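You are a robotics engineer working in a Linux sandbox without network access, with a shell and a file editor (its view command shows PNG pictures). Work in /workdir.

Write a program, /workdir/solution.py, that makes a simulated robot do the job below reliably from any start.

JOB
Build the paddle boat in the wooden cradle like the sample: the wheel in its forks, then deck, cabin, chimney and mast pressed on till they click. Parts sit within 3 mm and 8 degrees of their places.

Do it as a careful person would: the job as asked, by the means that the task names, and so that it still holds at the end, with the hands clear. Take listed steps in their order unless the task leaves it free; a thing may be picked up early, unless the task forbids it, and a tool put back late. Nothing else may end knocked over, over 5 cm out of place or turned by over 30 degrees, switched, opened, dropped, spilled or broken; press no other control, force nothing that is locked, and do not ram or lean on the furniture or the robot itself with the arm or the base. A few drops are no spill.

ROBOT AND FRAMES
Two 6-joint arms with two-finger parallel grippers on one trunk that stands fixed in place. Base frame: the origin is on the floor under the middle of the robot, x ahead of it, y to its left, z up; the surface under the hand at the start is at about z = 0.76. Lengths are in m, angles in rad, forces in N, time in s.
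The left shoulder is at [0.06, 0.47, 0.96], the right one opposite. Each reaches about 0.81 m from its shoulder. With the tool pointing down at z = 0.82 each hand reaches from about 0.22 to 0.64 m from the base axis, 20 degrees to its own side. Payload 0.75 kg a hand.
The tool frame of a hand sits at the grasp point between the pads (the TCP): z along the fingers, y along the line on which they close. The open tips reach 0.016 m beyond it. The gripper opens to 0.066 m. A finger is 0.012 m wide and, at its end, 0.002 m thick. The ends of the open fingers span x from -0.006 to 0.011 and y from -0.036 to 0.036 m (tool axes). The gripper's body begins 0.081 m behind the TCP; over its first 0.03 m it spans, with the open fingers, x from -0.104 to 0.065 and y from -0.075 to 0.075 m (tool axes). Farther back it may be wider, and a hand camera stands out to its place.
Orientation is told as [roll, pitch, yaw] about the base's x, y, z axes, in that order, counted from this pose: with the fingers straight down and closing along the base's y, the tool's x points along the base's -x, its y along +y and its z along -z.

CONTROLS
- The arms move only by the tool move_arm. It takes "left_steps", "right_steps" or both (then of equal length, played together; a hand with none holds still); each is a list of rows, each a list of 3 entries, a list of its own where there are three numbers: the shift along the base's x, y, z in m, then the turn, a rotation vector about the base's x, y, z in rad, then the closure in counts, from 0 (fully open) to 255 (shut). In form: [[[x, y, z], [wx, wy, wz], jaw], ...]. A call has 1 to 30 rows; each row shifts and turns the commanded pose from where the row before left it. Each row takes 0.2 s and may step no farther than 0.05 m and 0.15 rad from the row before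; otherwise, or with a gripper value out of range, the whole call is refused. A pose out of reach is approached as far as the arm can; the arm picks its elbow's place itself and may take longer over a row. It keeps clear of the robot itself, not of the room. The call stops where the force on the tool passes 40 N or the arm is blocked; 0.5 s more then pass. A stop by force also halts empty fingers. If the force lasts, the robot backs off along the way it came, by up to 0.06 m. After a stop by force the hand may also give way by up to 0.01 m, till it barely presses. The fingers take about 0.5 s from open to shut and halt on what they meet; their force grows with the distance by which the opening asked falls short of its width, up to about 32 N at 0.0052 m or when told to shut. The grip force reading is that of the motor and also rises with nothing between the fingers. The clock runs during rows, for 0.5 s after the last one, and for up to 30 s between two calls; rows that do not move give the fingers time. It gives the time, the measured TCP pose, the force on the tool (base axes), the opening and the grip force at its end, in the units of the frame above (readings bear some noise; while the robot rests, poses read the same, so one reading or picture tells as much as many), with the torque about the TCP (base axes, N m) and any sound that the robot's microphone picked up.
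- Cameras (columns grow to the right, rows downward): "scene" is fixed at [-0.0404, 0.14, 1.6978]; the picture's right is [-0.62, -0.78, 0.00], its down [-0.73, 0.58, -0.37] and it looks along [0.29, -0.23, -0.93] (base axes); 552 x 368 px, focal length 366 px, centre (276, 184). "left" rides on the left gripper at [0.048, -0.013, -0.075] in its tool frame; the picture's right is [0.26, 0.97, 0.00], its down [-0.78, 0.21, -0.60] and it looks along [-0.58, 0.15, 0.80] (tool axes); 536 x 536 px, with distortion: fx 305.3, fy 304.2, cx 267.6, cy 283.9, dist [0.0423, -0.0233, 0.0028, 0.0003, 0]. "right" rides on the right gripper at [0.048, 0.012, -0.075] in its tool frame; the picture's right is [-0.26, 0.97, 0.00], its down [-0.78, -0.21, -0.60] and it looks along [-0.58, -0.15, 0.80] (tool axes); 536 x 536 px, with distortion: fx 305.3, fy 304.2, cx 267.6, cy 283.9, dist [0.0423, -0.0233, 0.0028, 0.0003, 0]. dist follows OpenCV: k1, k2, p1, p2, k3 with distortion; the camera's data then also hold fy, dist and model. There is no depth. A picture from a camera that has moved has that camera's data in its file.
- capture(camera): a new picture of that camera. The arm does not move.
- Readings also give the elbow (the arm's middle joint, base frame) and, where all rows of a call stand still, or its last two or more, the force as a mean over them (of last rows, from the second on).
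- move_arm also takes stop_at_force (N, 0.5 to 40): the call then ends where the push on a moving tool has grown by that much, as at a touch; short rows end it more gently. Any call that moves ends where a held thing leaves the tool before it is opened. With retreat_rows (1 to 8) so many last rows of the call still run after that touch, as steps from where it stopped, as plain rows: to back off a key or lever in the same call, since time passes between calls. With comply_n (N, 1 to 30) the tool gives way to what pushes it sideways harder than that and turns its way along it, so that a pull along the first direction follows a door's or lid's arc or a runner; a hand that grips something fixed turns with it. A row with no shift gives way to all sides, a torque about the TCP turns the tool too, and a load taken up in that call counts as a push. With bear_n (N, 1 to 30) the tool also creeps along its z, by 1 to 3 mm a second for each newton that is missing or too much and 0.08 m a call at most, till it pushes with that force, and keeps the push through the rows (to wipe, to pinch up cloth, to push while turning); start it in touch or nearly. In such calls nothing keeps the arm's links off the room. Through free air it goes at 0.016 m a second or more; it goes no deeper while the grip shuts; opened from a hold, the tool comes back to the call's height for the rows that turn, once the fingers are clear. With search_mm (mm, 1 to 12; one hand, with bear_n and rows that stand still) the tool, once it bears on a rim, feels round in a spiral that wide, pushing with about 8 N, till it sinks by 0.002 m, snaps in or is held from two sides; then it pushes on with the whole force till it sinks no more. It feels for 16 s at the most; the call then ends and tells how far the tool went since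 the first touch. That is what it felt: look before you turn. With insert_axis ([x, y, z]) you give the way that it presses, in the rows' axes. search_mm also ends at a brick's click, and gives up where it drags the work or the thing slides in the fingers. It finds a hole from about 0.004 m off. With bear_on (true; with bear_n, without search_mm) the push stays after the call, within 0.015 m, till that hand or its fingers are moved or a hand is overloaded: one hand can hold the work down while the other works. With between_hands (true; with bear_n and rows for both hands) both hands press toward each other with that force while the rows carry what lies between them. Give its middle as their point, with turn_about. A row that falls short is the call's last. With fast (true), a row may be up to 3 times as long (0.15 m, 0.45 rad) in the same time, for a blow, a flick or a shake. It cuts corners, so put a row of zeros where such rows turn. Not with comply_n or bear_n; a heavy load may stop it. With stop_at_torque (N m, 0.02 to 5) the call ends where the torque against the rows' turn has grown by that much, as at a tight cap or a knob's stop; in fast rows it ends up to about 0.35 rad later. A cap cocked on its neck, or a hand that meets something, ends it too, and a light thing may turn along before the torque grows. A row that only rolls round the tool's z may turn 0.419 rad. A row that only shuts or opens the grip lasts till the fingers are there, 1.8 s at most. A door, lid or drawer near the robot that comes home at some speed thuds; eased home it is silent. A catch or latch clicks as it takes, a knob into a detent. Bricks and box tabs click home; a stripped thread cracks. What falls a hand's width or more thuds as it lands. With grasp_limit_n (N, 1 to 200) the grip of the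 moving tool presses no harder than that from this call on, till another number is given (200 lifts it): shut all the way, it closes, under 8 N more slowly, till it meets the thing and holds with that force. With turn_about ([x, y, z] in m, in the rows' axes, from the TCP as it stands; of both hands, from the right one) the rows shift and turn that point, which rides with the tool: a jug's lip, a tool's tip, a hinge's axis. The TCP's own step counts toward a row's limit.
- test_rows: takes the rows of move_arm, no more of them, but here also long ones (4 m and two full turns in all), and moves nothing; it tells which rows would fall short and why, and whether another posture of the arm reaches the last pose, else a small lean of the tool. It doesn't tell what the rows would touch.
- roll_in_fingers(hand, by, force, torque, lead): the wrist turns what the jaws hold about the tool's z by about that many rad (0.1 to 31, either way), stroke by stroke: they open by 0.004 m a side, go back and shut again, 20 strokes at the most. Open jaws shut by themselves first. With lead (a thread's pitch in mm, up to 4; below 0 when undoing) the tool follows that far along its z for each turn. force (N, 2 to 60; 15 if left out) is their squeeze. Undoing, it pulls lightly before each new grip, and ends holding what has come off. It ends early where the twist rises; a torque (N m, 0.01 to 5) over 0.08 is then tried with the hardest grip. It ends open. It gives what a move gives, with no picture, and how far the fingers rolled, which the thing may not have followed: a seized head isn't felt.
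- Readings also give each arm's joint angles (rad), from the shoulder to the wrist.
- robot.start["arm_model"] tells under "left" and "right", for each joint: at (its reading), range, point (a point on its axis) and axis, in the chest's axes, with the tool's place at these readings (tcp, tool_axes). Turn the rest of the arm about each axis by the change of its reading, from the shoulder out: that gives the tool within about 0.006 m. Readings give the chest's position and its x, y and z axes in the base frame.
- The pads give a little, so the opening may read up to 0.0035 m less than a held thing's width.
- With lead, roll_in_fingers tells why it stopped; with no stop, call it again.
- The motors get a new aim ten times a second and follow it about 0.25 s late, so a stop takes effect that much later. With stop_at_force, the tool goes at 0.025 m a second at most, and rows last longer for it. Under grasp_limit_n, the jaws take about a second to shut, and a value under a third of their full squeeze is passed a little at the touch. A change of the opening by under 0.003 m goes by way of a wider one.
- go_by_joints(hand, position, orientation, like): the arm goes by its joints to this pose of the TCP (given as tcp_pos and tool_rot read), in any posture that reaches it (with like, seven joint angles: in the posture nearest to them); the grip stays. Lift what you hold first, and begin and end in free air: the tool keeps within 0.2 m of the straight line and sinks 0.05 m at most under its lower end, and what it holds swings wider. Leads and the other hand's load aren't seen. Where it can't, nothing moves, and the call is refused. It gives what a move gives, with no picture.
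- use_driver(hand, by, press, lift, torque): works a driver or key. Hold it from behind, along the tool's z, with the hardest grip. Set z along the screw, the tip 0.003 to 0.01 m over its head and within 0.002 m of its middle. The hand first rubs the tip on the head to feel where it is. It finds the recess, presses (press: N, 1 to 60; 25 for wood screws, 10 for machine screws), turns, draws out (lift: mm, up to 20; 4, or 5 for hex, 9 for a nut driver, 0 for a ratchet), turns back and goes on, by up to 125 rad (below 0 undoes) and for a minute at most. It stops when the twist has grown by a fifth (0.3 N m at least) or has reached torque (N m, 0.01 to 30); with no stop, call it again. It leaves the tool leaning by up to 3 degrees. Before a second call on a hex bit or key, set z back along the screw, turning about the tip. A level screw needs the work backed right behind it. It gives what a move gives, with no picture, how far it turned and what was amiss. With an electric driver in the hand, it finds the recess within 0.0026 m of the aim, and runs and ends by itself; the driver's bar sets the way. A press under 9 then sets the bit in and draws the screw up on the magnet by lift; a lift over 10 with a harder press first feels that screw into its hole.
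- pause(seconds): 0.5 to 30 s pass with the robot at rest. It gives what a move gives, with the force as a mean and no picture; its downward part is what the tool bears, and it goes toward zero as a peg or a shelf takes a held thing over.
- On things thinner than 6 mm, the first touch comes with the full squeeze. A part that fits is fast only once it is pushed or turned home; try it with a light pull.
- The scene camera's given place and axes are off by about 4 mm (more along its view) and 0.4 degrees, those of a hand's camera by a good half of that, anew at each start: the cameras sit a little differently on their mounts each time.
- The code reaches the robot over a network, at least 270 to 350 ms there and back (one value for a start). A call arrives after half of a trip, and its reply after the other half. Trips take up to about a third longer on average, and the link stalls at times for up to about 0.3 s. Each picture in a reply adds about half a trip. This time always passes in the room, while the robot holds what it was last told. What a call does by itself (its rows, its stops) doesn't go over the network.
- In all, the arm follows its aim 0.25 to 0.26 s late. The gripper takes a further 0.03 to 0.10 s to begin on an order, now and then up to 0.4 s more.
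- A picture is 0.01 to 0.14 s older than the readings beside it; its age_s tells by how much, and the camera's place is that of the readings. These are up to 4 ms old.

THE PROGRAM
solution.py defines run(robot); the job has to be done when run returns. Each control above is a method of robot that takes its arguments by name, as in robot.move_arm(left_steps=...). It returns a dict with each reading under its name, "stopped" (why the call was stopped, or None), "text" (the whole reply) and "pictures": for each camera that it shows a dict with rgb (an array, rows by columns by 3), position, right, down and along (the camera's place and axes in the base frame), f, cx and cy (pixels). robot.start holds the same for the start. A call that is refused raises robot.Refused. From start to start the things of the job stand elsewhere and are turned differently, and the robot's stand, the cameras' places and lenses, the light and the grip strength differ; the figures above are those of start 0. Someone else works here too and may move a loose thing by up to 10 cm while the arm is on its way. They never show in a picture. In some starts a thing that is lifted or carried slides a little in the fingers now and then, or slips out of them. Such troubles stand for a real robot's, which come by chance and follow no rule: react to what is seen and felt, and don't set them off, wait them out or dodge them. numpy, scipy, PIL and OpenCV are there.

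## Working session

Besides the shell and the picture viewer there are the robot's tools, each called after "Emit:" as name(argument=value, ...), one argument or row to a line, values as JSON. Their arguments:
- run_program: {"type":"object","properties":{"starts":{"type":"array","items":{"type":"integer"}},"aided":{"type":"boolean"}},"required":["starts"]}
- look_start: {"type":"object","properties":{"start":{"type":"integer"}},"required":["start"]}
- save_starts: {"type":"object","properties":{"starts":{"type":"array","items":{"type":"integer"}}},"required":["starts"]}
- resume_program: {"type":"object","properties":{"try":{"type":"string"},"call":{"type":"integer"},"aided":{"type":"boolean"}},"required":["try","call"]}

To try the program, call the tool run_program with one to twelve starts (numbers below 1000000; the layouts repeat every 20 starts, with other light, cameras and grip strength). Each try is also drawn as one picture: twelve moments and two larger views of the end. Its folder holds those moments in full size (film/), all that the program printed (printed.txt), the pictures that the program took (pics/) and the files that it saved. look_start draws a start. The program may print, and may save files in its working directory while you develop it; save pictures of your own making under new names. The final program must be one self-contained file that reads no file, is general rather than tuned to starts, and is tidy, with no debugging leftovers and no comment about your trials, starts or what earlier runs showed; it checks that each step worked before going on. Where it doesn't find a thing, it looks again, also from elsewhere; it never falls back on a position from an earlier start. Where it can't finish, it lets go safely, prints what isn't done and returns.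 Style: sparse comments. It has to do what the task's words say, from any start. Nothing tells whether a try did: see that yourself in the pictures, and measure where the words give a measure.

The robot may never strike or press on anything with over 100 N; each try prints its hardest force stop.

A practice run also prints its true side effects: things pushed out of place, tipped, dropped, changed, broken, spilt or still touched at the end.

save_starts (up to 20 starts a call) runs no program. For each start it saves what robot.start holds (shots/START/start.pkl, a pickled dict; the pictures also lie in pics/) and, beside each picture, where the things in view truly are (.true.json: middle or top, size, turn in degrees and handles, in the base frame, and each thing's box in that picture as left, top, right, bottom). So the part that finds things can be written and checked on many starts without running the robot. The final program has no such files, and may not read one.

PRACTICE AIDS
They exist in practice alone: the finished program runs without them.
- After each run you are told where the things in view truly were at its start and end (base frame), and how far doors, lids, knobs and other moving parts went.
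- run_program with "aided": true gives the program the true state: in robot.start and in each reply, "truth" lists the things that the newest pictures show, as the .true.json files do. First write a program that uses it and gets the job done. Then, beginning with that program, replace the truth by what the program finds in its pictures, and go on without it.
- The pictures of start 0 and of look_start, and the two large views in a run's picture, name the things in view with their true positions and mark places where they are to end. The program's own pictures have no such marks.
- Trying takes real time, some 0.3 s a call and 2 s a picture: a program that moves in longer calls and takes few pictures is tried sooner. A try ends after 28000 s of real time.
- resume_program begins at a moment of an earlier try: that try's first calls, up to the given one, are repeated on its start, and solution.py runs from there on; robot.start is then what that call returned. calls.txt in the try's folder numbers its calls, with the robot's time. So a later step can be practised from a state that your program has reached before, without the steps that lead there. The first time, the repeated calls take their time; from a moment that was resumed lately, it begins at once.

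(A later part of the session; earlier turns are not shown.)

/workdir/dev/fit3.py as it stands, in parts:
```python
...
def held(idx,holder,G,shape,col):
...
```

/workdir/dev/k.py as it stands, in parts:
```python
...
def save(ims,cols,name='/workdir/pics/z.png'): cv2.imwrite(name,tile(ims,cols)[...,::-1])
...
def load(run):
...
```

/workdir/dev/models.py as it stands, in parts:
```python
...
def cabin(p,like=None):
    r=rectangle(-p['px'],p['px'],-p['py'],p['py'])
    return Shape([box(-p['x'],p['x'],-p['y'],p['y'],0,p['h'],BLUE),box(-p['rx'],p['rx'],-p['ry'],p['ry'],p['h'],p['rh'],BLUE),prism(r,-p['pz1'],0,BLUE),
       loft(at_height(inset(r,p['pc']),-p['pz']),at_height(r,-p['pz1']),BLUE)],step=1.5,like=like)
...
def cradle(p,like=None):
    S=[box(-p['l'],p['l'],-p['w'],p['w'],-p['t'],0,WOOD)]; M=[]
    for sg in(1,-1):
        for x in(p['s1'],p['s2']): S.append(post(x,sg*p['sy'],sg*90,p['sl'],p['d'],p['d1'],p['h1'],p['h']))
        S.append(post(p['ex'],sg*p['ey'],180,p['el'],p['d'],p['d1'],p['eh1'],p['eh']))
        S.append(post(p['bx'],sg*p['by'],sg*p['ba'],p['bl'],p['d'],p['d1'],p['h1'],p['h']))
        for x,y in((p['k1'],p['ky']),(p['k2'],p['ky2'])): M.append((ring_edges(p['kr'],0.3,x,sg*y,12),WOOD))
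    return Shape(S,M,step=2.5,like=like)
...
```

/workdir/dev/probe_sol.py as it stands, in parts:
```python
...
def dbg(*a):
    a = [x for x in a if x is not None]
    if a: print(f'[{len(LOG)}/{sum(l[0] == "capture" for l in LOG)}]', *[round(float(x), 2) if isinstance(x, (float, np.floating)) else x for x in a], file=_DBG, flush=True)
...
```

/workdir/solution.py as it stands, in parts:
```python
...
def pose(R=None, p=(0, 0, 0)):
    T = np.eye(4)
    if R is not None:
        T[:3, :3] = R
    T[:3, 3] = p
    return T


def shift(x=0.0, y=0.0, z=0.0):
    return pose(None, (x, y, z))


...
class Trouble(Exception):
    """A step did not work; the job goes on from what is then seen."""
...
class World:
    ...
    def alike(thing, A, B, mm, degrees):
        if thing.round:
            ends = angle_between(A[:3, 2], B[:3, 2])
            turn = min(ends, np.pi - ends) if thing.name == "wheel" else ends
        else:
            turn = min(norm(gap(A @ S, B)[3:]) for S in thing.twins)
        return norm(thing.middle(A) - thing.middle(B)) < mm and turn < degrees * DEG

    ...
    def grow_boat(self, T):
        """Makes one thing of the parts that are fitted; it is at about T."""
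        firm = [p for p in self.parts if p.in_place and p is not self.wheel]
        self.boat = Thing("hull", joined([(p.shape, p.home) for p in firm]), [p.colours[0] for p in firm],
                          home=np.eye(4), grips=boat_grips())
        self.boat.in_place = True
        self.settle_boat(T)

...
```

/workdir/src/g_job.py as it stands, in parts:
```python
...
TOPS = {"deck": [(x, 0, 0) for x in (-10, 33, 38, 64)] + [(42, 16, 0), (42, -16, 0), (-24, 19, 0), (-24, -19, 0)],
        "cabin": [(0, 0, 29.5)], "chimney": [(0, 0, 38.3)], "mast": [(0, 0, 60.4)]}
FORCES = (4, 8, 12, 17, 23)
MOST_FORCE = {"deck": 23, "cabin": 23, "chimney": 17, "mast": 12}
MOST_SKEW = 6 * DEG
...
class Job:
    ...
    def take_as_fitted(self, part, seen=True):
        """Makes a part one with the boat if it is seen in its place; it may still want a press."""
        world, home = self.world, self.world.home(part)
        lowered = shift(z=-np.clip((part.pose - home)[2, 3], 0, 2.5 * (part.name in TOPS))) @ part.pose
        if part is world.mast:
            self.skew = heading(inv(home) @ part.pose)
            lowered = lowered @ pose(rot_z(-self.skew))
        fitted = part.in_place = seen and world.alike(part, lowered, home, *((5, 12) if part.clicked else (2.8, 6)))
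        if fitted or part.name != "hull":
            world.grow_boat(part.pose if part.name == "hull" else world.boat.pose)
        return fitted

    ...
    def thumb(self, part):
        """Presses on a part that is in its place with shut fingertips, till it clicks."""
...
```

View /workdir/dev/s9014c.png

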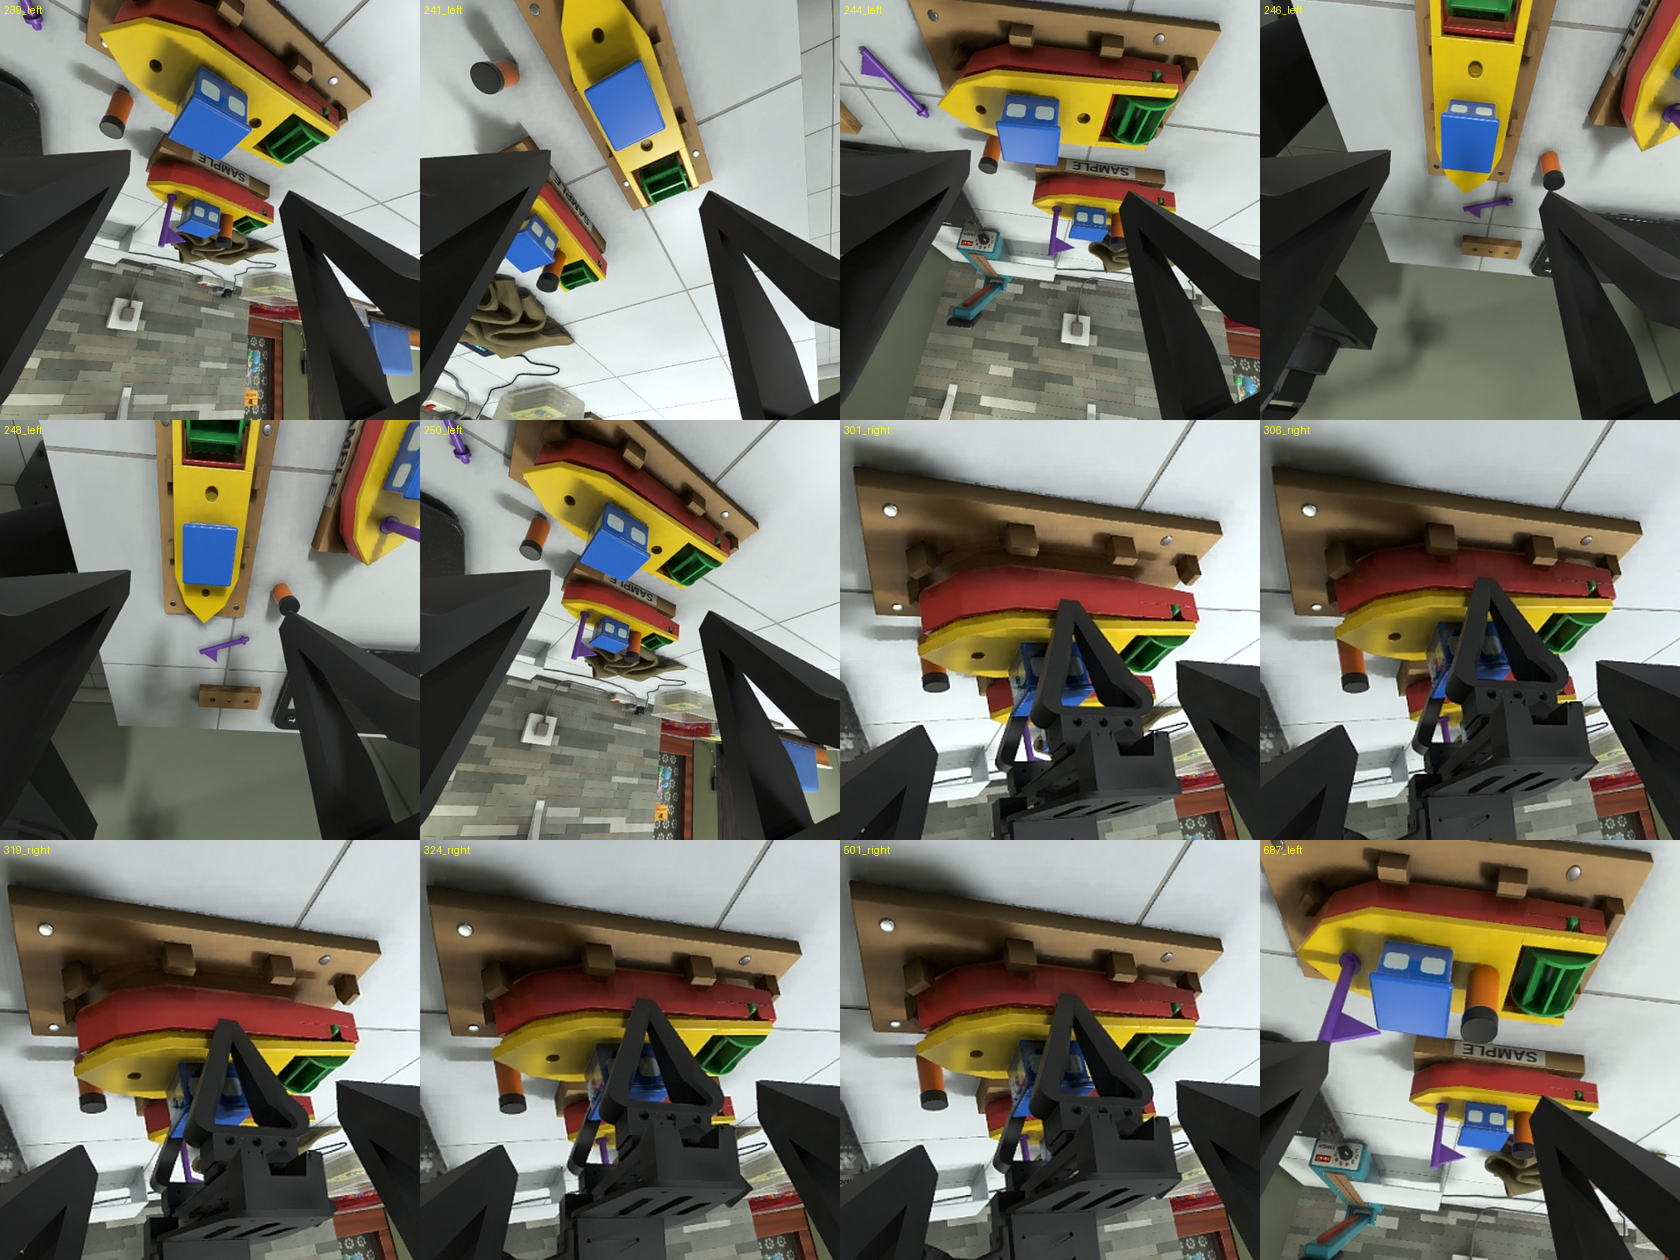

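```bash
cd /workdir/dev; cat > z9014b.py <<'E'
import json, numpy as np
from PIL import Image, ImageDraw
d='/workdir/runs/076_start9014/pics/'
items=['168_left','170_left','174_left','179_left','182_left','184_left','186_left','189_left','191_left','193_left','195_left','209_left','211_left','214_left','216_left','222_left']
W=450
im=Image.new('RGB',(W*4,W*4))
for i,n in enumerate(items):
    j=json.load(open(d+n+'.json'))
    print(n, np.round(np.array(j['position'])*1000,1), j['along'])
    p=Image.open(d+n+'.png').convert('RGB').resize((W,W),Image.LANCZOS)
    ImageDraw.Draw(p).text((4,4),n,fill=(255,0,255))
    im.paste(p,((i%4)*W,(i//4)*W))
im.save('s9014d.png')
E
python3 z9014b.py; sed -n 145,225p ../runs/076_start9014/calls.txt | tr '\n' ';'; echo; sed -n 500,530p ../runs/076_start9014/calls.txt | tr '\n' ';'; echo; ls ../src; cat final.sh mk.sh; grep -n "^DECK\|^HULL\|def deck\|def hull" -A16 ../solution.py | head -90
```

```text
168_left [344.2 220.3 920.6] [0.1748, -0.7358, -0.6542]
170_left [410.  217.7 905.1] [0.1896, -0.7223, -0.6651]
174_left [410.8 217.4 892.4] [0.1833, -0.738, -0.6495]
179_left [409.2 218.2 883.5] [0.1697, -0.7305, -0.6615]
182_left [410.  226.6 937.2] [0.1577, -0.7324, -0.6624]
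184_left [371.3  85.4 975.7] [0.3712, 0.6492, -0.6639]
186_left [406.  124.1 974.9] [0.2464, 0.5023, -0.8289]
189_left [291.8 172.5 926.5] [0.9078, -0.0246, -0.4185]
191_left [ 386.6  134.7 1004.6] [0.485, 0.2946, -0.8234]
193_left [365.7 283.2 955.3] [0.4932, -0.7887, -0.3669]
195_left [388.8 203.7 923.4] [0.4345, -0.4705, -0.7681]
209_left [331.7 180.8 933.2] [0.2907, -0.5618, -0.7745]
211_left [245.9 121.  901.1] [0.826, 0.3411, -0.4486]
214_left [305.6 160.4 919.2] [0.5875, -0.1456, -0.796]
216_left [306.6 160.4 893.1] [0.5904, -0.1408, -0.7947]
222_left [305.8 160.8 899.2] [0.5997, -0.1379, -0.7882]
145 391.5 s move_arm;146 391.8 s capture;147 394.6 s move_arm;148 396.0 s move_arm;149 397.5 s move_arm;150 397.8 s capture;151 400.2 s move_arm;152 402.4 s move_arm;153 402.8 s capture;154 409.0 s move_arm;155 409.3 s capture;156 411.6 s move_arm;157 411.9 s capture;158 415.7 s move_arm;159 416.0 s capture;160 419.5 s move_arm;161 419.8 s capture;162 424.8 s move_arm;163 425.1 s capture;164 432.3 s move_arm;165 432.7 s capture;166 435.2 s move_arm;167 437.2 s move_arm;168 439.3 s move_arm;169 441.3 s move_arm;170 443.2 s move_arm;171 444.6 s move_arm;172 446.1 s move_arm;173 447.5 s move_arm;174 449.0 s move_arm;175 450.4 s move_arm;176 452.5 s move_arm;177 454.2 s move_arm;178 454.6 s capture;179 459.4 s move_arm;180 459.7 s capture;181 467.2 s move_arm;182 467.5 s capture;183 469.5 s move_arm;184 469.8 s capture;185 471.6 s move_arm;186 473.7 s move_arm;187 475.8 s move_arm;188 477.8 s move_arm;189 479.5 s move_arm;190 479.8 s capture;191 483.9 s move_arm;192 484.2 s capture;193 486.8 s move_arm;194 488.9 s move_arm;195 490.9 s move_arm;196 493.0 s move_arm;197 495.0 s move_arm;198 497.1 s move_arm;199 499.1 s move_arm;200 499.5 s capture;201 502.3 s move_arm;202 504.1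 s move_arm;203 506.4 s move_arm;204 506.8 s capture;205 512.0 s move_arm;206 512.3 s capture;207 518.2 s move_arm;208 518.6 s capture;209 522.5 s move_arm;210 522.8 s capture;211 527.9 s move_arm;212 528.2 s capture;213 533.9 s move_arm;214 534.2 s capture;215 540.0 s move_arm;216 540.4 s capture;217 549.8 s move_arm;218 550.1 s capture;219 552.1 s move_arm;220 552.5 s capture;221 554.3 s move_arm;222 556.4 s move_arm;223 558.4 s move_arm;224 560.5 s move_arm;225 562.1 s move_arm;
500 1183.8 s move_arm;501 1184.2 s capture;502 1188.1 s move_arm;503 1188.4 s capture;504 1192.5 s move_arm;505 1194.4 s move_arm;506 1196.6 s move_arm;507 1197.0 s capture;508 1202.2 s move_arm;509 1202.5 s capture;510 1206.4 s move_arm;511 1206.7 s capture;512 1210.5 s move_arm;513 1210.8 s capture;514 1215.3 s move_arm;515 1215.6 s capture;516 1218.2 s move_arm;517 1220.1 s move_arm;518 1221.5 s move_arm;519 1223.0 s move_arm;520 1225.0 s move_arm;521 1228.0 s move_arm;522 1228.3 s capture;523 1233.3 s move_arm;524 1233.7 s capture;525 1241.9 s move_arm;526 1242.3 s capture;527 1244.1 s move_arm;528 1244.5 s capture;529 1246.4 s move_arm;530 1248.4 s move_arm;
a_geom.py
b_parts.py
c_view.py
d_arm.py
e_world.py
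f_plan.py
g_job.py
cd /workdir; cat src/*.py | grep -vE '^\s*dbg2?\(' > solution.py; python -c "import solution"
cd /workdir; cat src/*.py dev/log.py > solution.py; python -c "import solution"
336:def hull_shape():
337-    inner = inset(OUTLINE, 2.65)
338-    solids = [loft(at_height(inset(OUTLINE, 3.15), 0), at_height(OUTLINE, 5.3), RED)]
339-    solids += [prism([OUTLINE[k - 1], OUTLINE[k], inner[k], inner[k - 1]], 5.3, RIM, RED) for k in range(7)]
340-    for y0, y1 in ((27, 21.25), (-27, -21.25)):
341-        solids.append(box(-79.5, -40.4, y0, y1, 8.0, SLOT_Z, RED))
342-        for end, way in ((-79.5, -1), (-40.4, 1)):
343-            x = SLOT_X + 3.4 * way
344-            side = [(end, SLOT_Z), (x, SLOT_Z), (x, RIM - 1.6), (x + 1.6 * way, RIM), (end, RIM)]
345-            solids.append(loft([(x, y0, z) for x, z in side], [(x, y1, z) for x, z in side], RED))
346-    return Shape(solids, step=2.5)
347-
348-
349:def deck_shape():
350-    plug = inset(OUTLINE, 3.0)
351-    solids = [prism(OUTLINE, -5.3, 0, YELLOW), prism(plug, -10.6, -5.3, YELLOW),
352-              loft(at_height(inset(OUTLINE, 5.1), -12.7), at_height(plug, -10.6), YELLOW),
353-              box(-79.5, -40.4, 21.3, 27, -5.3, 0, YELLOW), box(-79.5, -40.4, -27, -21.3, -5.3, 0, YELLOW)]
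354-    socket = at_height(rectangle(CABIN_X - 10.76, CABIN_X + 10.76, -8.66, 8.66), 0)
355-    holes = [ring_edges(4.6, 0, CHIMNEY_X), ring_edges(3.6, 0, MAST_X), loop_edges(socket)]
356-    return Shape(solids, [(edges, YELLOW) for edges in holes], step=2.5)
357-
358-
359-def wheel_shape():
360-    solids = [blank(cylinder(16.8, -15.3, 15.3, GREEN))]
361-    for s in (1, -1):
362-        solids += [cylinder(19.1, s * 15.3, s * 17.3, GREEN), cylinder(6.4, s * 17.3, s * 19.9, GREEN),
363-                   cylinder(2.4, s * 19.9, s * 28, GREEN)]
364-    return Shape(solids, step=1.5)
365-
--
458:def hull_grips():
459-    out = grips_about(Y, TILTS, (-3, 0, 15), 53.1, 66, True)
460-    for x in (-25, 20):
461-        out += grips_about(Y, UNDER, (x, 0, 13), 53.1, 66, False)
462-        out += grips_about(Y, (0, 20, -20), (x, 0, 15), 53.1, 66, False)
463-        out += [Grip((x, s * 17, 13.8), k * UP, -s * Y, 27, 46, False, 1) for s in (1, -1) for k in (1, -1)]
464-    return out
465-
466-
467-def boat_grips():
468-    return [g for x in (0, -20, 20) for g in grips_about(Y, TILTS[:7], (x, 0, 17), 53.1, 66, True, cost=abs(x) / 30)]
469-
470-
471:def deck_grips():
472-    out = []
473-    for x in (0, -25, 22):
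474-        out += grips_about(Y, TILTS, (x, 0, -4.3), 53.1, 66, True, cost=abs(x) / 50)
475-        out += grips_about(Y, UNDER, (x, 0, -1.8), 53.1, 66, False)
476-    return out
477-
478-
479-def wheel_grips():
480-    return [Grip((-13, 0, 0), UP, X, 33.8, 50, True)] + grips_about(Y, (0, 25), (0, 0, 10), 37, 58, False)
481-
482-
483-def cabin_grips():
484-    out = []
485-    for closing, width, cost in ((Y, 31.6, 0), (X, 36, 0.2)):
486-        out += grips_about(closing, TILTS, (0, 0, 9), width, width + 22, True, cost=cost)
487-        out += grips_about(closing, ASIDE + UNDER + (55, -55), (0, 0, 11), width - 0.5, width + 22, False)
```

View /workdir/dev/s9014d.png

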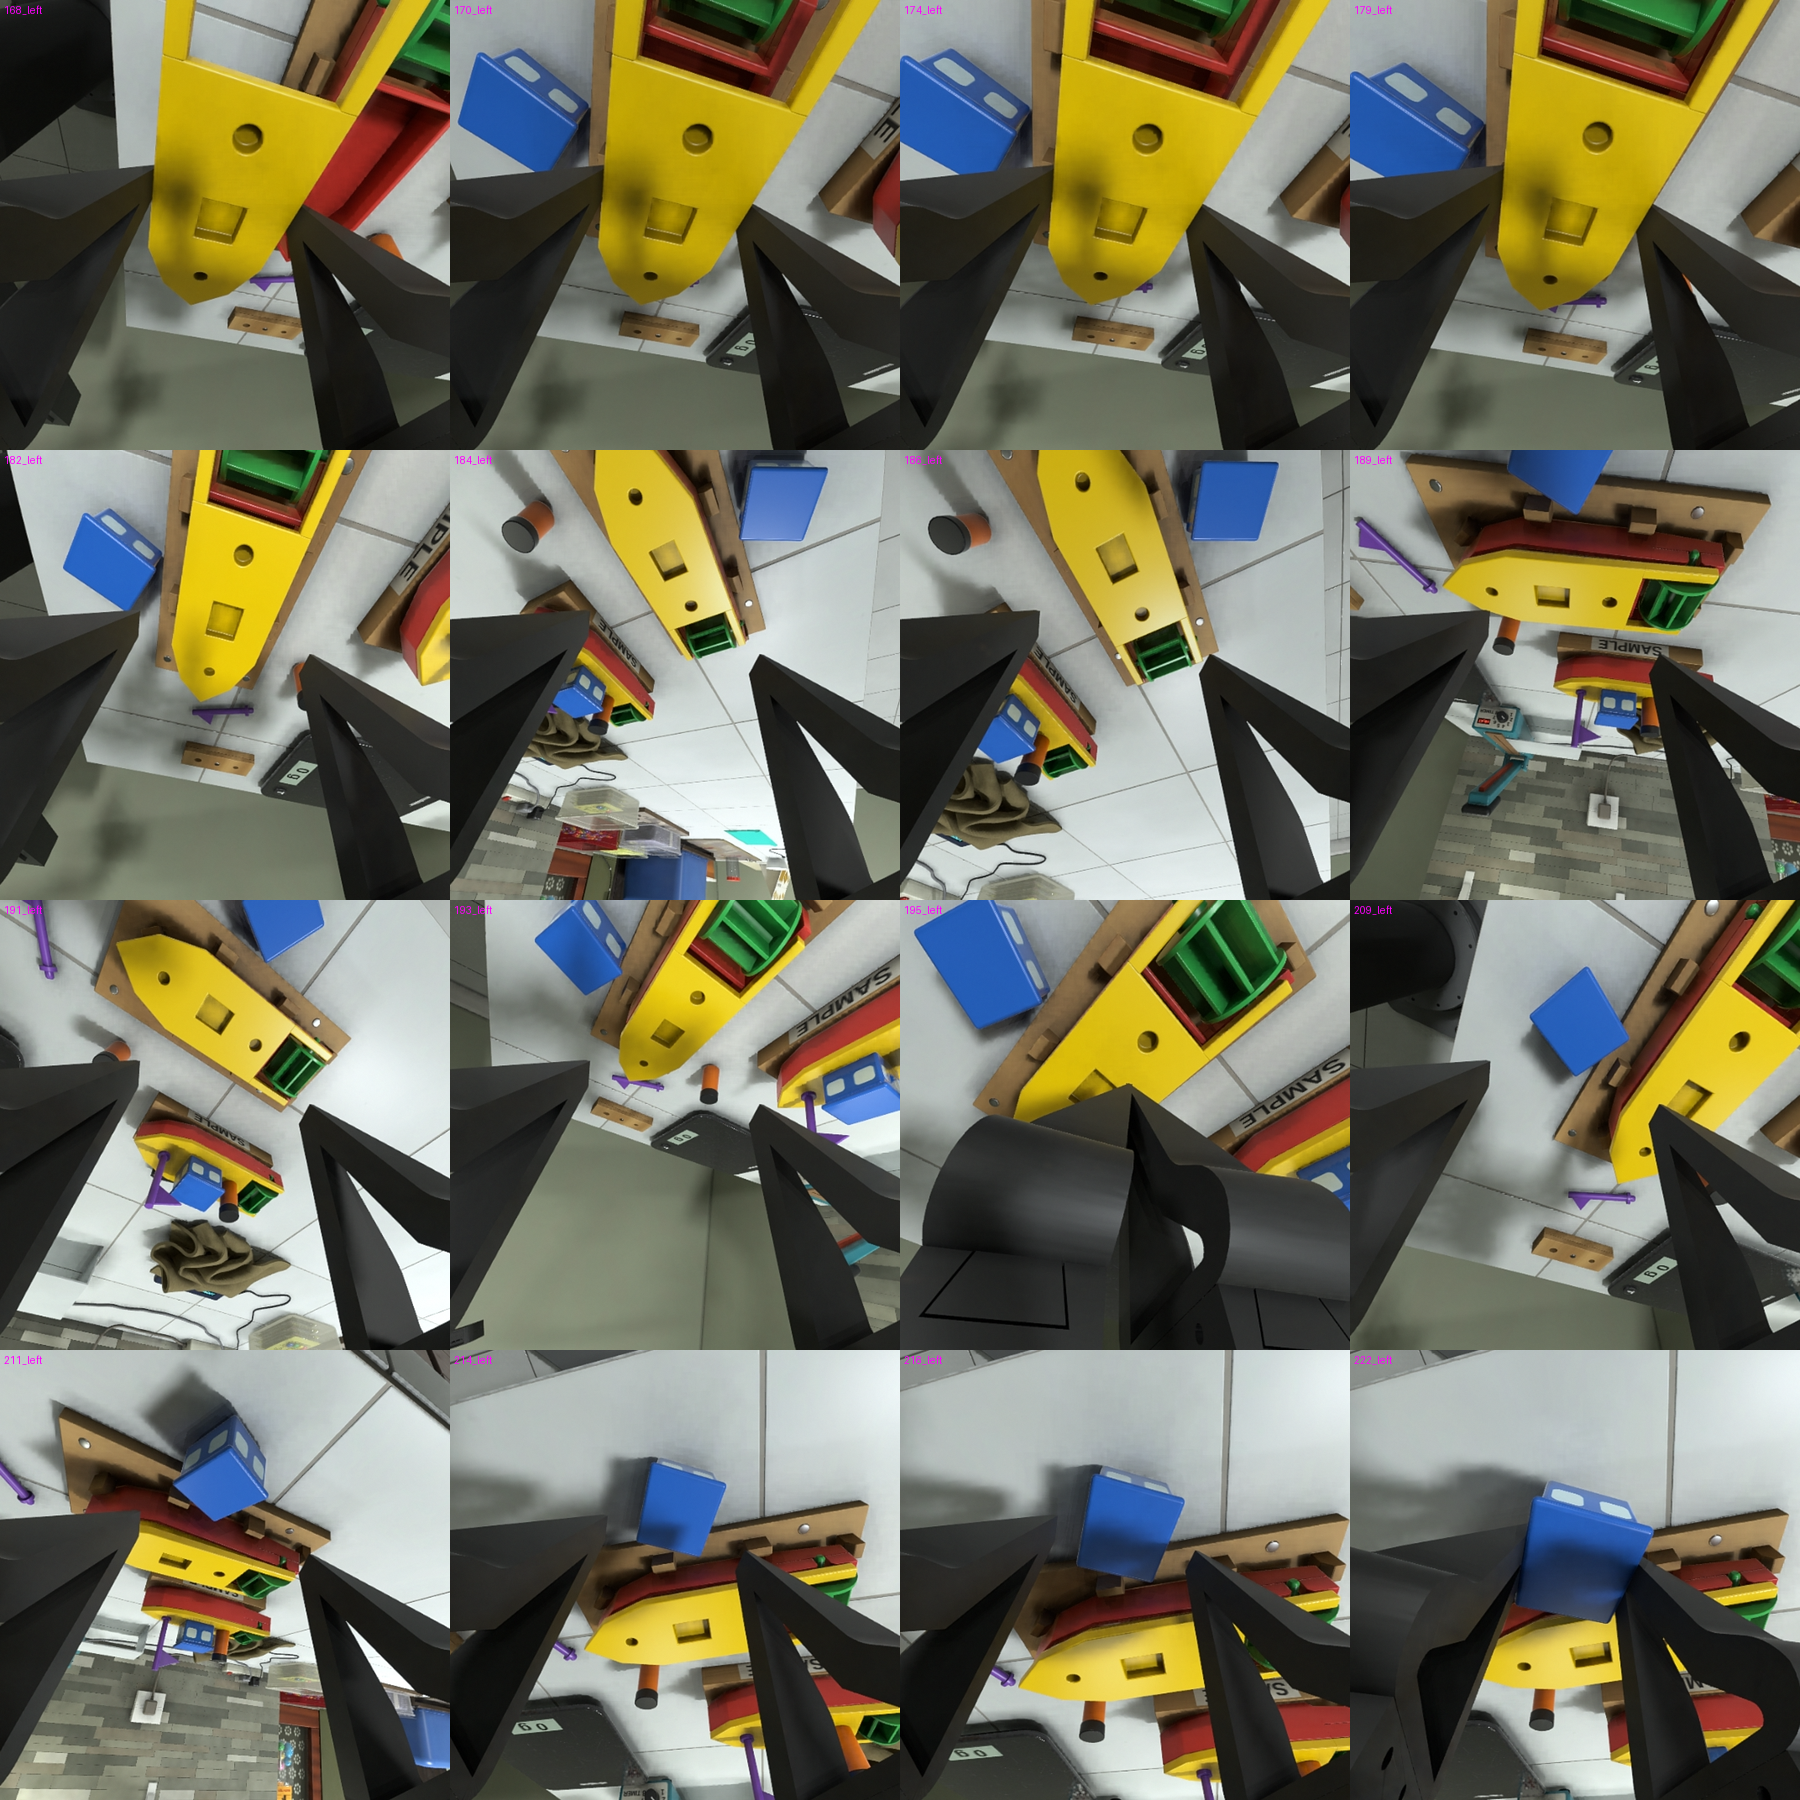

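```bash
cd /workdir; grep -l "heard to click" runs/*/printed.txt; echo ---; grep -c "does not sit in its place" runs/*/printed.txt | grep -v ":0" | tr '\n' ' '; echo; grep -h "does not sit in its place" runs/*/printed.txt | cut -c1-80 | sort | uniq -c; echo ---; cat dev/log.py | head -70; grep -n "class Link" -A42 src/d_arm.py; grep -n "class Thing" -A50 src/*.py | cut -d- -f3- ; grep -n "pressed" src/g_job.py
```

```text
runs/044_start4156/printed.txt
runs/048_start5003/printed.txt
runs/048_start5008/printed.txt
runs/058_start6205/printed.txt
runs/060_start7008/printed.txt
runs/075_start9006/printed.txt
---
runs/023_start12/printed.txt:1 runs/030_start6/printed.txt:1 runs/031_start6/printed.txt:1 runs/033_start14/printed.txt:1 runs/034_start11/printed.txt:1 runs/038_start126/printed.txt:1 runs/042_start134/printed.txt:1 runs/043_start2137/printed.txt:1 runs/044_start4203/printed.txt:1 runs/048_start5001/printed.txt:1 runs/048_start5003/printed.txt:1 runs/048_start5007/printed.txt:1 runs/058_start6201/printed.txt:1 runs/060_start7003/printed.txt:1 runs/071_start7016/printed.txt:1 runs/074_start9126/printed.txt:1 runs/076_start9014/printed.txt:1 
      4 the chimney does not sit in its place
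      4 the deck does not sit in its place
      2 the mast does not sit in its place
      7 the wheel does not sit in its place
---


# ---- dev logging
import pickle as _pickle, time as _time, traceback as _tb
np.set_printoptions(precision=2, suppress=True, linewidth=200)
LOG = []
import io as _io
_DBG = _io.StringIO()
NOTES = []
def note(kind, **k):
    NOTES.append(dict(kind=kind, at=len(LOG), **k))
def dbg(*a):
    a = [x for x in a if x is not None]
    if a: print(f'[{len(LOG)}/{sum(l[0] == "capture" for l in LOG)}]', *[round(float(x), 2) if isinstance(x, (float, np.floating)) else x for x in a], file=_DBG, flush=True)
def mmdeg(g): return np.round(g / [1, 1, 1, DEG, DEG, DEG], 1)
def dbg2(*a): pass
class Recorder:
    def __init__(self, robot):
        self._r, self.start, self.Refused = robot, robot.start, robot.Refused
    def __getattr__(self, name):
        def f(**k):
            try:
                r = getattr(self._r, name)(**k)
            except self.Refused as e:
                LOG.append((name, k, str(e))); raise
            LOG.append((name, k, {**r, 'pictures': {c: {a: b for a, b in p.items() if a != 'rgb'} for c, p in (r.get('pictures') or {}).items()}}))
            return r
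        return f
_send = Arm.send
def _logged_send(self, aims, **o):
    q0, a0 = self.q, self.aim
    out = _send(self, aims, **o)
    note('send', side=self.side, q0=q0, aim0=a0, aims=aims, q=self.q, held=self.held and self.held.name, options=o)
    return out
Arm.send = _logged_send
_run = run
def run(robot):
    t = _time.time()
    try:
        rec = Recorder(robot); _run(rec)
    except BaseException:
        _tb.print_exc(file=__import__('sys').stdout)
    finally:
        if type(robot).__name__ != 'Replay':
            _pickle.dump(dict(start=rec.start, first=robot.start, log=LOG, notes=NOTES), open('log.pkl', 'wb'))
        open('dbg.txt', 'w').write(_DBG.getvalue())
        print('calls', len(LOG), 'pictures', sum(l[0] == 'capture' for l in LOG), 'real', round(_time.time() - t), 'cpu', round(_time.process_time()))
_JOB = []
_ji = Job.__init__
def _job_init(self, robot):
    _ji(self, robot); _JOB.append(self)
Job.__init__ = _job_init
def _npic(): return sum(l[0] == 'capture' for l in LOG)
def _snapshot():
    W = _JOB[-1].world
    return dict(things={t.name: (t.pose, t.stay is not None, t.in_place) for t in W.things}, boat=W.boat and W.boat.pose,
                boat_parts=W.boat and W.boat.colours, table=W.table, uncluttered=W.uncluttered, feet=W.feet, snaps=W.link.snaps, pops=W.link.pops, pressed=_JOB[-1].pressed, skew=_JOB[-1].skew, adrift=W.adrift, clicked={t.name: t.clicked for t in W.things}, surveyed=_JOB[-1].surveyed,
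                stays=[(st.pose, st.anchor, st.firm, [(a.side, q, se, w) for a, q, se, w in st.sights], next(('boat' if t is W.boat else t.name for t in W.things + [W.boat] if t and t.stay is st), None)) for st in W.stays],
                arms={a.side: dict(offsets=a.offsets, tool=a.tool, mount=a.mount, grip=a.grip, taken=a.taken, held=a.held and a.held.name, aim=a.aim, jaw=a.jaw) for a in W.arms})
_pic = Link.picture
def _logged_picture(self, camera):
    note('state', n=_npic(), **_snapshot())
    p = _pic(self, camera); p['n'] = _npic() - 1
    return p
Link.picture = _logged_picture
_vi = View.__init__
def _view_init(self, p):
    _vi(self, p); self.n = p.get('n', -1)
View.__init__ = _view_init
_fi = Fit.__init__
24:class Link:
25-    """The robot, with its latest readings."""
26-
27-    def __init__(self, robot):
28-        self.robot, self.reading = robot, robot.start
29-        self.snaps = self.pops = 0
30-        self.first = {camera: dict(p, cast=cast_of(p["rgb"])) for camera, p in robot.start["pictures"].items()}
31-
32-    def call(self, control, **arguments):
33-        try:
34-            self.reading = getattr(self.robot, control)(**arguments)
35-        except self.robot.Refused as why:
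36-            raise Trouble(f"the robot refused a move: {why}")
37-        heard = str(self.reading.get("heard"))
38-        self.snaps += heard.count("snap") + heard.count("click")
39-        self.pops += heard.count("pop")
40-        dbg(self.reading.get("heard") and "  heard " + heard, self.reading["stopped"])
41-        return self.reading
42-
43-    def picture(self, camera):
44-        return dict(self.robot.capture(camera=camera)["pictures"][camera], cast=self.first[camera]["cast"])
45-
46-
47-def jaw_counts(width):
48-    return int(np.clip(round(255 * (1 - width / 66)), 0, 255))
49-
50-
51-def trunk_gap(shape, T):
52-    return float(TRUNK.depth(apply(T, shape.spots)).min())
53-
54-
55-def attitude(yaw, lean=0.0):
56-    """The hand's turn: pointing down, leant away from its camera, then turned about the vertical."""
57-    return rot_z(yaw) @ rot_y(-lean) @ DOWNWARD
58-
59-
60-class Arm:
61-    def __init__(self, link, side):
62-        self.link, self.side = link, side
63-        start = link.robot.start
64-        model = start["arm_model"][side]
65-        chest = pose(np.array(start["chest axes"]).T, 1000 * np.array(start["chest position"]))
66-        self.at = np.array(model["at"])[JOINTS]
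src/b_parts.py:187:class Thing:
    """Something on the table. downs are the directions in its own frame in which it can lie."""

    def __init__(self, name, shape, colours, downs=(-UP,), home=None, grips=(), spins=1, ends=1):
        self.name, self.shape, self.colours = name, shape, colours
        self.rests = [turn_onto(unit(d), -UP) for d in downs]
        self.home, self.grips = home, grips
        self.twins = [pose(rot_x(np.pi * e) @ rot_z(2 * np.pi * k / spins)) for e in range(ends) for k in range(spins)]
        self.round = spins > 2
        self.pose = self.stay = self.taken_from = None
        self.in_place = self.clicked = False
        self.tried, self.dead_ends, self.misses = [], [], 0

    def middle(self, T=None):
        return apply(self.pose if T is None else T, self.shape.middle)

    def note_try(self, held, T):
        self.tried.append((held, self.middle(T)))

    def note_pick(self):
        self.tried = [(held, np.full(3, np.inf)) for held, _ in self.tried]
        self.clicked, self.misses = False, 0

    def doubt(self, held, T):
        """The cost of a hand's pose in the thing's frame that was tried in vain, above all with the thing at T."""
        return sum(2 if norm(place - self.middle(T)) < 15 else 0.2 for S, place in self.tried
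                   if norm(S[:3, 3] - held[:3, 3]) < 5 and abs(S[:3, 1] @ held[:3, 1]) > 0.9)

    def resting(self, R, x, y, level):
        """The pose with this turn in which its middle is over x, y and it stands on the level."""
        middle = R @ self.shape.middle
        return pose(R, (x - middle[0], y - middle[1], level - (self.shape.corners @ R[2]).min()))


def make_parts():
    """The parts in the order in which they are fitted."""
    on_deck = [shift(x, 0, DECK_TOP + z) for x, z in ((0, 0), (CABIN_X, 0.4), (CHIMNEY_X, 0), (MAST_X, 0))]
    cabin_downs = (-UP, UP, (1, 0, -0.08), (0, 1, -0.08), (0.58, 0, -0.81), (0, 0.6, -0.8))
    mast_downs = [(-np.sin(a * DEG), np.cos(a * DEG), 0.04) for a in (6, 174, -40, -90, -140, 35, 145)]
    mast_downs.append((-0.917, 0, -0.4))
    return [
        Thing("hull", hull_shape(), [RED], (-UP, UP, Y, -Y), np.eye(4), hull_grips()),
        Thing("wheel", wheel_shape(), [GREEN], (X, (0.54, 0, -0.84)),
              pose(rot_x(np.pi / 2), (SLOT_X, 0, SLOT_Z + 2.4)), wheel_grips(), 36, 2),
        Thing("deck", deck_shape(), [YELLOW], (-UP, UP), on_deck[0], deck_grips()),
        Thing("cabin", cabin_shape(), [BLUE], cabin_downs, on_deck[1], cabin_grips(), 2),
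        Thing("chimney", chimney_shape(), [ORANGE, BLACK], (-UP, (1, 0, -0.016), UP), on_deck[2],
              chimney_grips(), 24),
        Thing("mast", mast_shape(), [PURPLE], mast_downs, on_deck[3], mast_grips())]


29:        self.surveyed, self.pressed, self.skew = False, None, 0.0
483:            if not thoroughly and self.pressed == (len(parts), link.pops):
489:            self.pressed, thoroughly = (len(parts), pops), False
```

```bash
cd /workdir; for f in $(grep -l "heard to click" runs/*/printed.txt); do echo "== $f"; grep -i "snap\|pop\|thumb\|sound\|heard" $f | cut -c1-110 | head -24; done; grep -n "def thumb" -A48 src/g_job.py
```

```text
== runs/044_start4156/printed.txt
All parts sit in their places, but not all of them were heard to click.
== runs/048_start5003/printed.txt
All parts sit in their places, but not all of them were heard to click.
== runs/048_start5008/printed.txt
All parts sit in their places, but not all of them were heard to click.
== runs/058_start6205/printed.txt
All parts sit in their places, but not all of them were heard to click.
== runs/060_start7008/printed.txt
All parts sit in their places, but not all of them were heard to click.
== runs/075_start9006/printed.txt
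All parts sit in their places, but not all of them were heard to click.
453:    def thumb(self, part):
454-        """Presses on a part that is in its place with shut fingertips, till it clicks."""
455-        world, ways = self.world, []
456-        for top, turn, lean in itertools.product(TOPS[part.name], range(0, 360, 30), (0, 12, -12, 25, -25)):
457-            H = part.pose @ pose(attitude(turn * DEG, lean * DEG), top)
458-            room = min(world.room(hand_shape(0), shift(z=z) @ H, [part, world.hull]) for z in (0, 20))
459-            for arm in self.arms if room > 3 else ():
460-                effort = Planner.effort(arm, H)
461-                if effort is not None:
462-                    swung = [arm.hand(arm.solve(H) - (0, a, 0, 0, 0, 0)) for a in (0.03, 0.06)]
463-                    least = min([room] + [world.room(hand_shape(0), T, [part, world.hull]) for T in swung])
464-                    ways.append((effort + (lean / 15) ** 2 + 9 * max(0, 1 - least / 8) + abs(top[0] - 8) / 20, arm, H))
465-        if not ways:
466-            return print(f"neither hand can press on the {part.name}")
467-        _, arm, H = min(ways, key=lambda way: way[0])
468-        snaps = self.link.snaps
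469-        self.come_down(arm, part, H, fineness(0.6 if part is world.mast else 1.2, 2.5, 5))
470-        touch, most = arm.q, max(MOST_FORCE[part.name], 0 if part.clicked else 17)
471-        for force in FORCES:
472-            if self.link.snaps == snaps and force <= most:
473-                arm.push(touch, ORIGIN, force)
474-                dbg("  thumb", force, np.round(gap(arm.hand(), H)[:3], 1), arm.borne)
475-        part.clicked |= self.link.snaps > snaps
476-        arm.line(shift(z=35) @ arm.hand(), 8)
477-        world.settle_boat()
478-
479-    def latch(self, thoroughly=False):
480-        """Presses on the fitted parts till as many clicks hold as there are parts that click."""
481-        link, parts = self.link, [p for p in self.world.parts[::-1] if p.in_place and p.name in TOPS]
482-        for _ in range(3):
483-            if not thoroughly and self.pressed == (len(parts), link.pops):
484-                return
485-            pops = link.pops
486-            for part in sorted(parts, key=lambda p: p.clicked):
487-                if thoroughly or link.snaps - link.pops < len(parts):
488-                    self.thumb(part)
489-            self.pressed, thoroughly = (len(parts), pops), False
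490-
491-    def review(self):
492-        """Looks the boat over; a part that is gone from it is loose again."""
493-        world, views = self.world, self.look_over(2)
494-        if not views:
495-            return
496-        self.check_seat(views)
497-        covered = world.deck.in_place or world.on_cradle(world.deck)
498-        for part in [p for p in world.parts[1 + covered:] if p.in_place]:
499-            fit = Fit(views, part.shape, part.pose, firmness(1, 1.5), (4, 3, 2), world.in_front(part))
500-            if part is world.mast:
501-                turned = world.fit_fitted(views, part, [(part.pose, FITTED)])
```

```bash
cd /workdir; for r in 044_start4156 048_start5003 048_start5008 058_start6205; do echo "== $r"; grep -i "heard\|fit_on\|check_fit\|fitted" runs/$r/dbg.txt | cut -c1-90 | head -22; done; echo; cat > dev/noclick.py <<'E'
import glob,re
n=0
for f in sorted(glob.glob('/workdir/runs/0[4-7]*/dbg.txt')):
    L=open(f).read().splitlines(); n+=1
    snaps=pops=0; seq=[]; cur=None
    for l in L:
        if ' heard ' in l:
            s=l.count('snap')+l.count('click'); p=len(re.findall(r'\bpop',l))
            if s or p: seq.append('S'*s+'P'*p)
        m=re.search(r'\]\s+thumb (\d+)',l)
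        if m: seq.append(m.group(1))
    s=' '.join(seq)
    if re.search(r'(17 23|12 17 4|12 17$)',s): print(f.split('/')[3], s[:170])
print(n)
E
python3 dev/noclick.py; for r in $(grep -l "deck does not sit" runs/*/printed.txt); do d=$(dirname $r); echo $d; cat $r | cut -c1-100; done
```

```text
== 044_start4156
[183/57]   heard snap
[239/72]   heard snap
[370/102]   heard snap
== 048_start5003
== 048_start5008
== 058_start6205
[156/55]   heard snap
[183/63]   heard snap
[215/74]   heard snap
[275/93]   heard snap
[296/99]   heard pop
[298/100]   heard pop
[312/104]   heard pop
[339/107]   heard snap
[351/108]   heard pop
[376/111]   heard snap
[385/112]   heard pop
[411/115]   heard snap

041_start133 S P S 4 8 12 17 23 S 4 8 12 17 23
042_start121 4 8 S 12 S P 4 8 S 12 4 8 S 12 S 4 8 12 17 4 8 12 17 23 4 8 12 17 23 4 8 12 17 23
042_start143 S P 4 S 8 S S S 4 8 12 P 17 4 8 12 17 23 4 8 12 17 23 S
043_start2137 S S P 4 8 12 17 23 S 4 S S 4 8 12 17 4 8 12 17 23 P 4 8 12 17 23 4 8 12 17 23 4 8 12 17 S
043_start2141 S SP 4 8 12 17 23 S S S 4 8 12 17 4 8 12 17 23 S 4 8 12 17 23
043_start2239 S P S S S S 4 8 12 17 4 8 12 17 23 4 8 12 17 23 4 8 12 17 23
044_start4156 4 8 12 17 23 S 4 8 12 17 23 4 8 12 17 23 S 4 8 12 17 23 4 8 12 17 23 4 8 12 17 23 S 4 8 12 17 23 4 8 12 17 23 4 8 12 17 4 8 12 17 23
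055_start6106 S S S S P 4 8 12 17 4 8 12 17 23 4 8 12 17 23 S 4 8 12 17 P 4 8 12 17 23 4 8 12 17 23 S
058_start6200 S S S S P 4 S 8 4 8 12 17 4 8 12 17 23 4 8 12 17 23 4 8 12 17 23
058_start6201 4 S 8 S S S P S 4 8 12 17 4 8 12 17 23 P 4 8 12 17 23 4 8 12 17 23 4 8 12 17 4 8 S 12
058_start6202 S S S S P S 4 8 12 17 4 8 12 17 23 4 8 12 17 23 4 8 12 17 23
058_start6203 S S S S P 4 S 8 4 8 12 P 17 4 8 12 17 23 4 8 12 17 23 S
058_start6204 S S S S P S 4 8 12 17 4 8 12 17 23 4 8 12 17 23 4 8 12 17 23
058_start6205 S 4 S S S P P 4 8 12 P 17 4 8 12 17 23 4 8 12 17 23 S 4 8 12 17 P 4 8 12 17 23 4 8 12 17 23 S 4 8 12 P 17 4 8 12 17 23 4 8 12 17 23 S 4 8 12 17 4 8 12 17 23 4 8 12 17 23 
058_start6206 S S S S P S 4 8 12 P 17 4 8 12 17 23 4 8 12 17 23 S
071_start8128 4 S 8 SP 4 8 12 17 23 S S S 4 8 12 4 8 12 17 4 8 12 17 23 4 8 12 17 23
071_start8141 4 8 S 12 SP 4 8 12 17 23 S S S 4 8 12 4 8 12 17 4 8 12 17 23 4 8 12 17 23
071_start8146 S SP 4 8 12 17 23 S S S 4 8 12 4 8 12 17 4 8 12 17 23 4 8 12 17 23
072_start8210 4 S 8 S P P S P S P 4 S 8 S P 4 8 12 17 23 S S S 4 8 12 4 8 12 17 4 8 12 17 23 4 8 12 17 23
072_start8217 S SP 4 8 12 17 23 S S S 4 8 12 4 8 12 17 4 8 12 17 23 4 8 12 17 23
073_start9102 S P S 4 S S S 4 8 12 4 8 12 17 P 4 8 12 17 23 4 8 12 17 23 4 8 12 4 8 S 12
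074_start9126 S S P 4 8 12 17 23 S 4 S S 4 8 12 4 8 12 17 4 8 12 17 23 4 8 12 17 23
074_start9138 S P 4 8 S 12 S S S 4 8 12 4 8 12 17 4 8 12 17 23 4 8 12 17 23
128
runs/033_start14
the deck does not sit in its place
The boat is built; 4 of 4 clicks were heard to hold.
calls 375 pictures 115 real 1303 cpu 135
runs/038_start126
the hull is not where it was
the deck does not sit in its place
The boat is built; 4 of 4 clicks were heard to hold.
calls 329 pictures 112 real 632 cpu 85
runs/042_start134
the deck does not sit in its place
the wheel has left its place
The boat is built.
calls 396 pictures 128 real 1051 cpu 152
runs/076_start9014
the deck does not sit in its place
the boat does not sit in the cradle
the hull does not go in
the hull does not go in
the hull does not go in
The boat is built.grep: runs/048_start5003/dbg.txt: No such file or directory
grep: runs/048_start5008/dbg.txt: No such file or directory
```

```bash
cd /workdir; python3 - <<'E'
def sub(f,a,b):
    s=open(f).read(); assert s.count(a)==1,(f,a,s.count(a)); open(f,'w').write(s.replace(a,b))
sub('src/b_parts.py','self.in_place = self.clicked = False','self.in_place = self.clicked = self.jammed = False')
sub('src/b_parts.py','self.clicked, self.misses = False, 0','self.clicked, self.jammed, self.misses = False, False, 0')
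g='src/g_job.py'
sub(g,'FORCES = (4, 8, 12, 17, 23)\n','BOW = (64, 0, 0)\nFORCES = (4, 8, 12, 17, 23)\n')
sub(g,'def thumb(self, part):','def thumb(self, part, tops=None):')
sub(g,'itertools.product(TOPS[part.name], range(0, 360, 30)','itertools.product(tops or TOPS[part.name], range(0, 360, 30)')
sub(g,'''        fitted = part.in_place = seen and world.alike(part, lowered, home, *((5, 12) if part.clicked else (2.8, 6)))
''','''        near = world.alike(part, lowered, home, *((5, 12) if part.clicked else (2.8, 6)))
        fitted = part.in_place = seen and near and not part.jammed
''')
sub(g,'''    def latch(self, thoroughly=False):
''','''    def insist(self, part):
        """Sees to a part that did not click when pressed. The deck may rest on its bow; else it is fitted anew."""
        world = self.world
        if part is world.deck:
            self.thumb(part, [BOW])
        if not part.clicked:
            part.in_place, part.jammed = False, True
            world.grow_boat(world.boat.pose)
            raise Trouble(f"the {part.name} does not click")

    def latch(self, thoroughly=False):
''')
sub(g,'''                    self.thumb(part)
            self.pressed''','''                    self.thumb(part)
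                if part is parts[0] and not part.clicked and link.snaps - link.pops < len(parts):
                    self.insist(part)
            self.pressed''')
E
diff -r src keep/src075
cat > dev/inject.py <<'E'

# ---- throwaway: misplace parts on purpose
_N = dict(deck=0, cabin=0, bow=0, cabin_thumb=0)
_ins, _thumb, _step, _isin = Job.insert, Job.thumb, Job.step, Job.is_in
def _insert(self, arm, H, point, lead):
    global FORCES
    name = arm.held.name
    if name == 'deck' and _N['deck'] < 2:
        _N['deck'] += 1
        keep, FORCES = FORCES, ()
        _, aside = _ins(self, arm, shift(z=2) @ H, point, (4.0, 2.6)[_N['deck'] - 1] * self.world.cradle.pose[:3, 0])
        FORCES = keep
        print('INJECT deck', np.round(aside, 1), 'snaps', self.link.snaps)
        return True, aside
    if name == 'cabin' and _N['cabin'] < 1:
        _N['cabin'] += 1
        keep, FORCES = FORCES, ()
        _, aside = _ins(self, arm, shift(z=3) @ H, point, lead)
        FORCES = keep
        print('INJECT cabin', np.round(aside, 1), 'snaps', self.link.snaps)
        return True, aside
    return _ins(self, arm, H, point, lead)
def _thumb2(self, part, tops=None):
    if tops and _N['deck'] < 2:
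        return print('SKIP bow press')
    if part.name == 'cabin' and not _N['cabin_thumb']:
        _N['cabin_thumb'] = 1
        return print('SKIP cabin press')
    _thumb(self, part, tops)
    print('thumb', part.name, tops, 'clicked', part.clicked, self.link.snaps, self.link.pops)
def _step2(self):
    if self.world.cabin.in_place and self.world.cabin.clicked:
        print('STOP', self.link.snaps, self.link.pops)
        return False
    return _step(self)
Job.insert, Job.thumb, Job.step = _insert, _thumb2, _step2
E
cat src/*.py dev/log.py dev/inject.py > solution.py; python3 -c "import solution"; grep -n "thumb\|Job\.\(step\|insert\)" dev/log.py
```

```text
diff -r src/b_parts.py keep/src075/b_parts.py
197c197
<         self.in_place = self.clicked = self.jammed = False
---
>         self.in_place = self.clicked = False
208c208
<         self.clicked, self.jammed, self.misses = False, False, 0
---
>         self.clicked, self.misses = False, 0
diff -r src/g_job.py keep/src075/g_job.py
13d12
< BOW = (64, 0, 0)
421,422c420
<         near = world.alike(part, lowered, home, *((5, 12) if part.clicked else (2.8, 6)))
<         fitted = part.in_place = seen and near and not part.jammed
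---
>         fitted = part.in_place = seen and world.alike(part, lowered, home, *((5, 12) if part.clicked else (2.8, 6)))
455c453
<     def thumb(self, part, tops=None):
---
>     def thumb(self, part):
458c456
<         for top, turn, lean in itertools.product(tops or TOPS[part.name], range(0, 360, 30), (0, 12, -12, 25, -25)):
---
>         for top, turn, lean in itertools.product(TOPS[part.name], range(0, 360, 30), (0, 12, -12, 25, -25)):
481,490d478
<     def insist(self, part):
<         """Sees to a part that did not click when pressed. The deck may rest on its bow; else it is fitted anew."""
<         world = self.world
<         if part is world.deck:
<             self.thumb(part, [BOW])
<         if not part.clicked:
<             part.in_place, part.jammed = False, True
<             world.grow_boat(world.boat.pose)
<             raise Trouble(f"the {part.name} does not click")
< 
501,502d488
<                 if part is parts[0] and not part.clicked and link.snaps - link.pops < len(parts):
<                     self.insist(part)
86:_step = Job.step
90:Job.step = _logged_step
```

```bash
cd /workdir; sed -i 's/\b_step\b/_inj_step/g; s/\b_ins\b/_inj_ins/g; s/\b_thumb\b/_inj_thumb/g; s/\b_N\b/_INJ/g' dev/inject.py; cat src/*.py dev/log.py dev/inject.py > solution.py; python3 -c "import solution" && grep -n "_inj_step\|cabin_thumb" dev/inject.py
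```

```text
3:_INJ = dict(deck=0, cabin=0, bow=0, cabin_thumb=0)
4:_inj_ins, _inj_thumb, _inj_step, _isin = Job.insert, Job.thumb, Job.step, Job.is_in
26:    if part.name == 'cabin' and not _INJ['cabin_thumb']:
27:        _INJ['cabin_thumb'] = 1
35:    return _inj_step(self)
```

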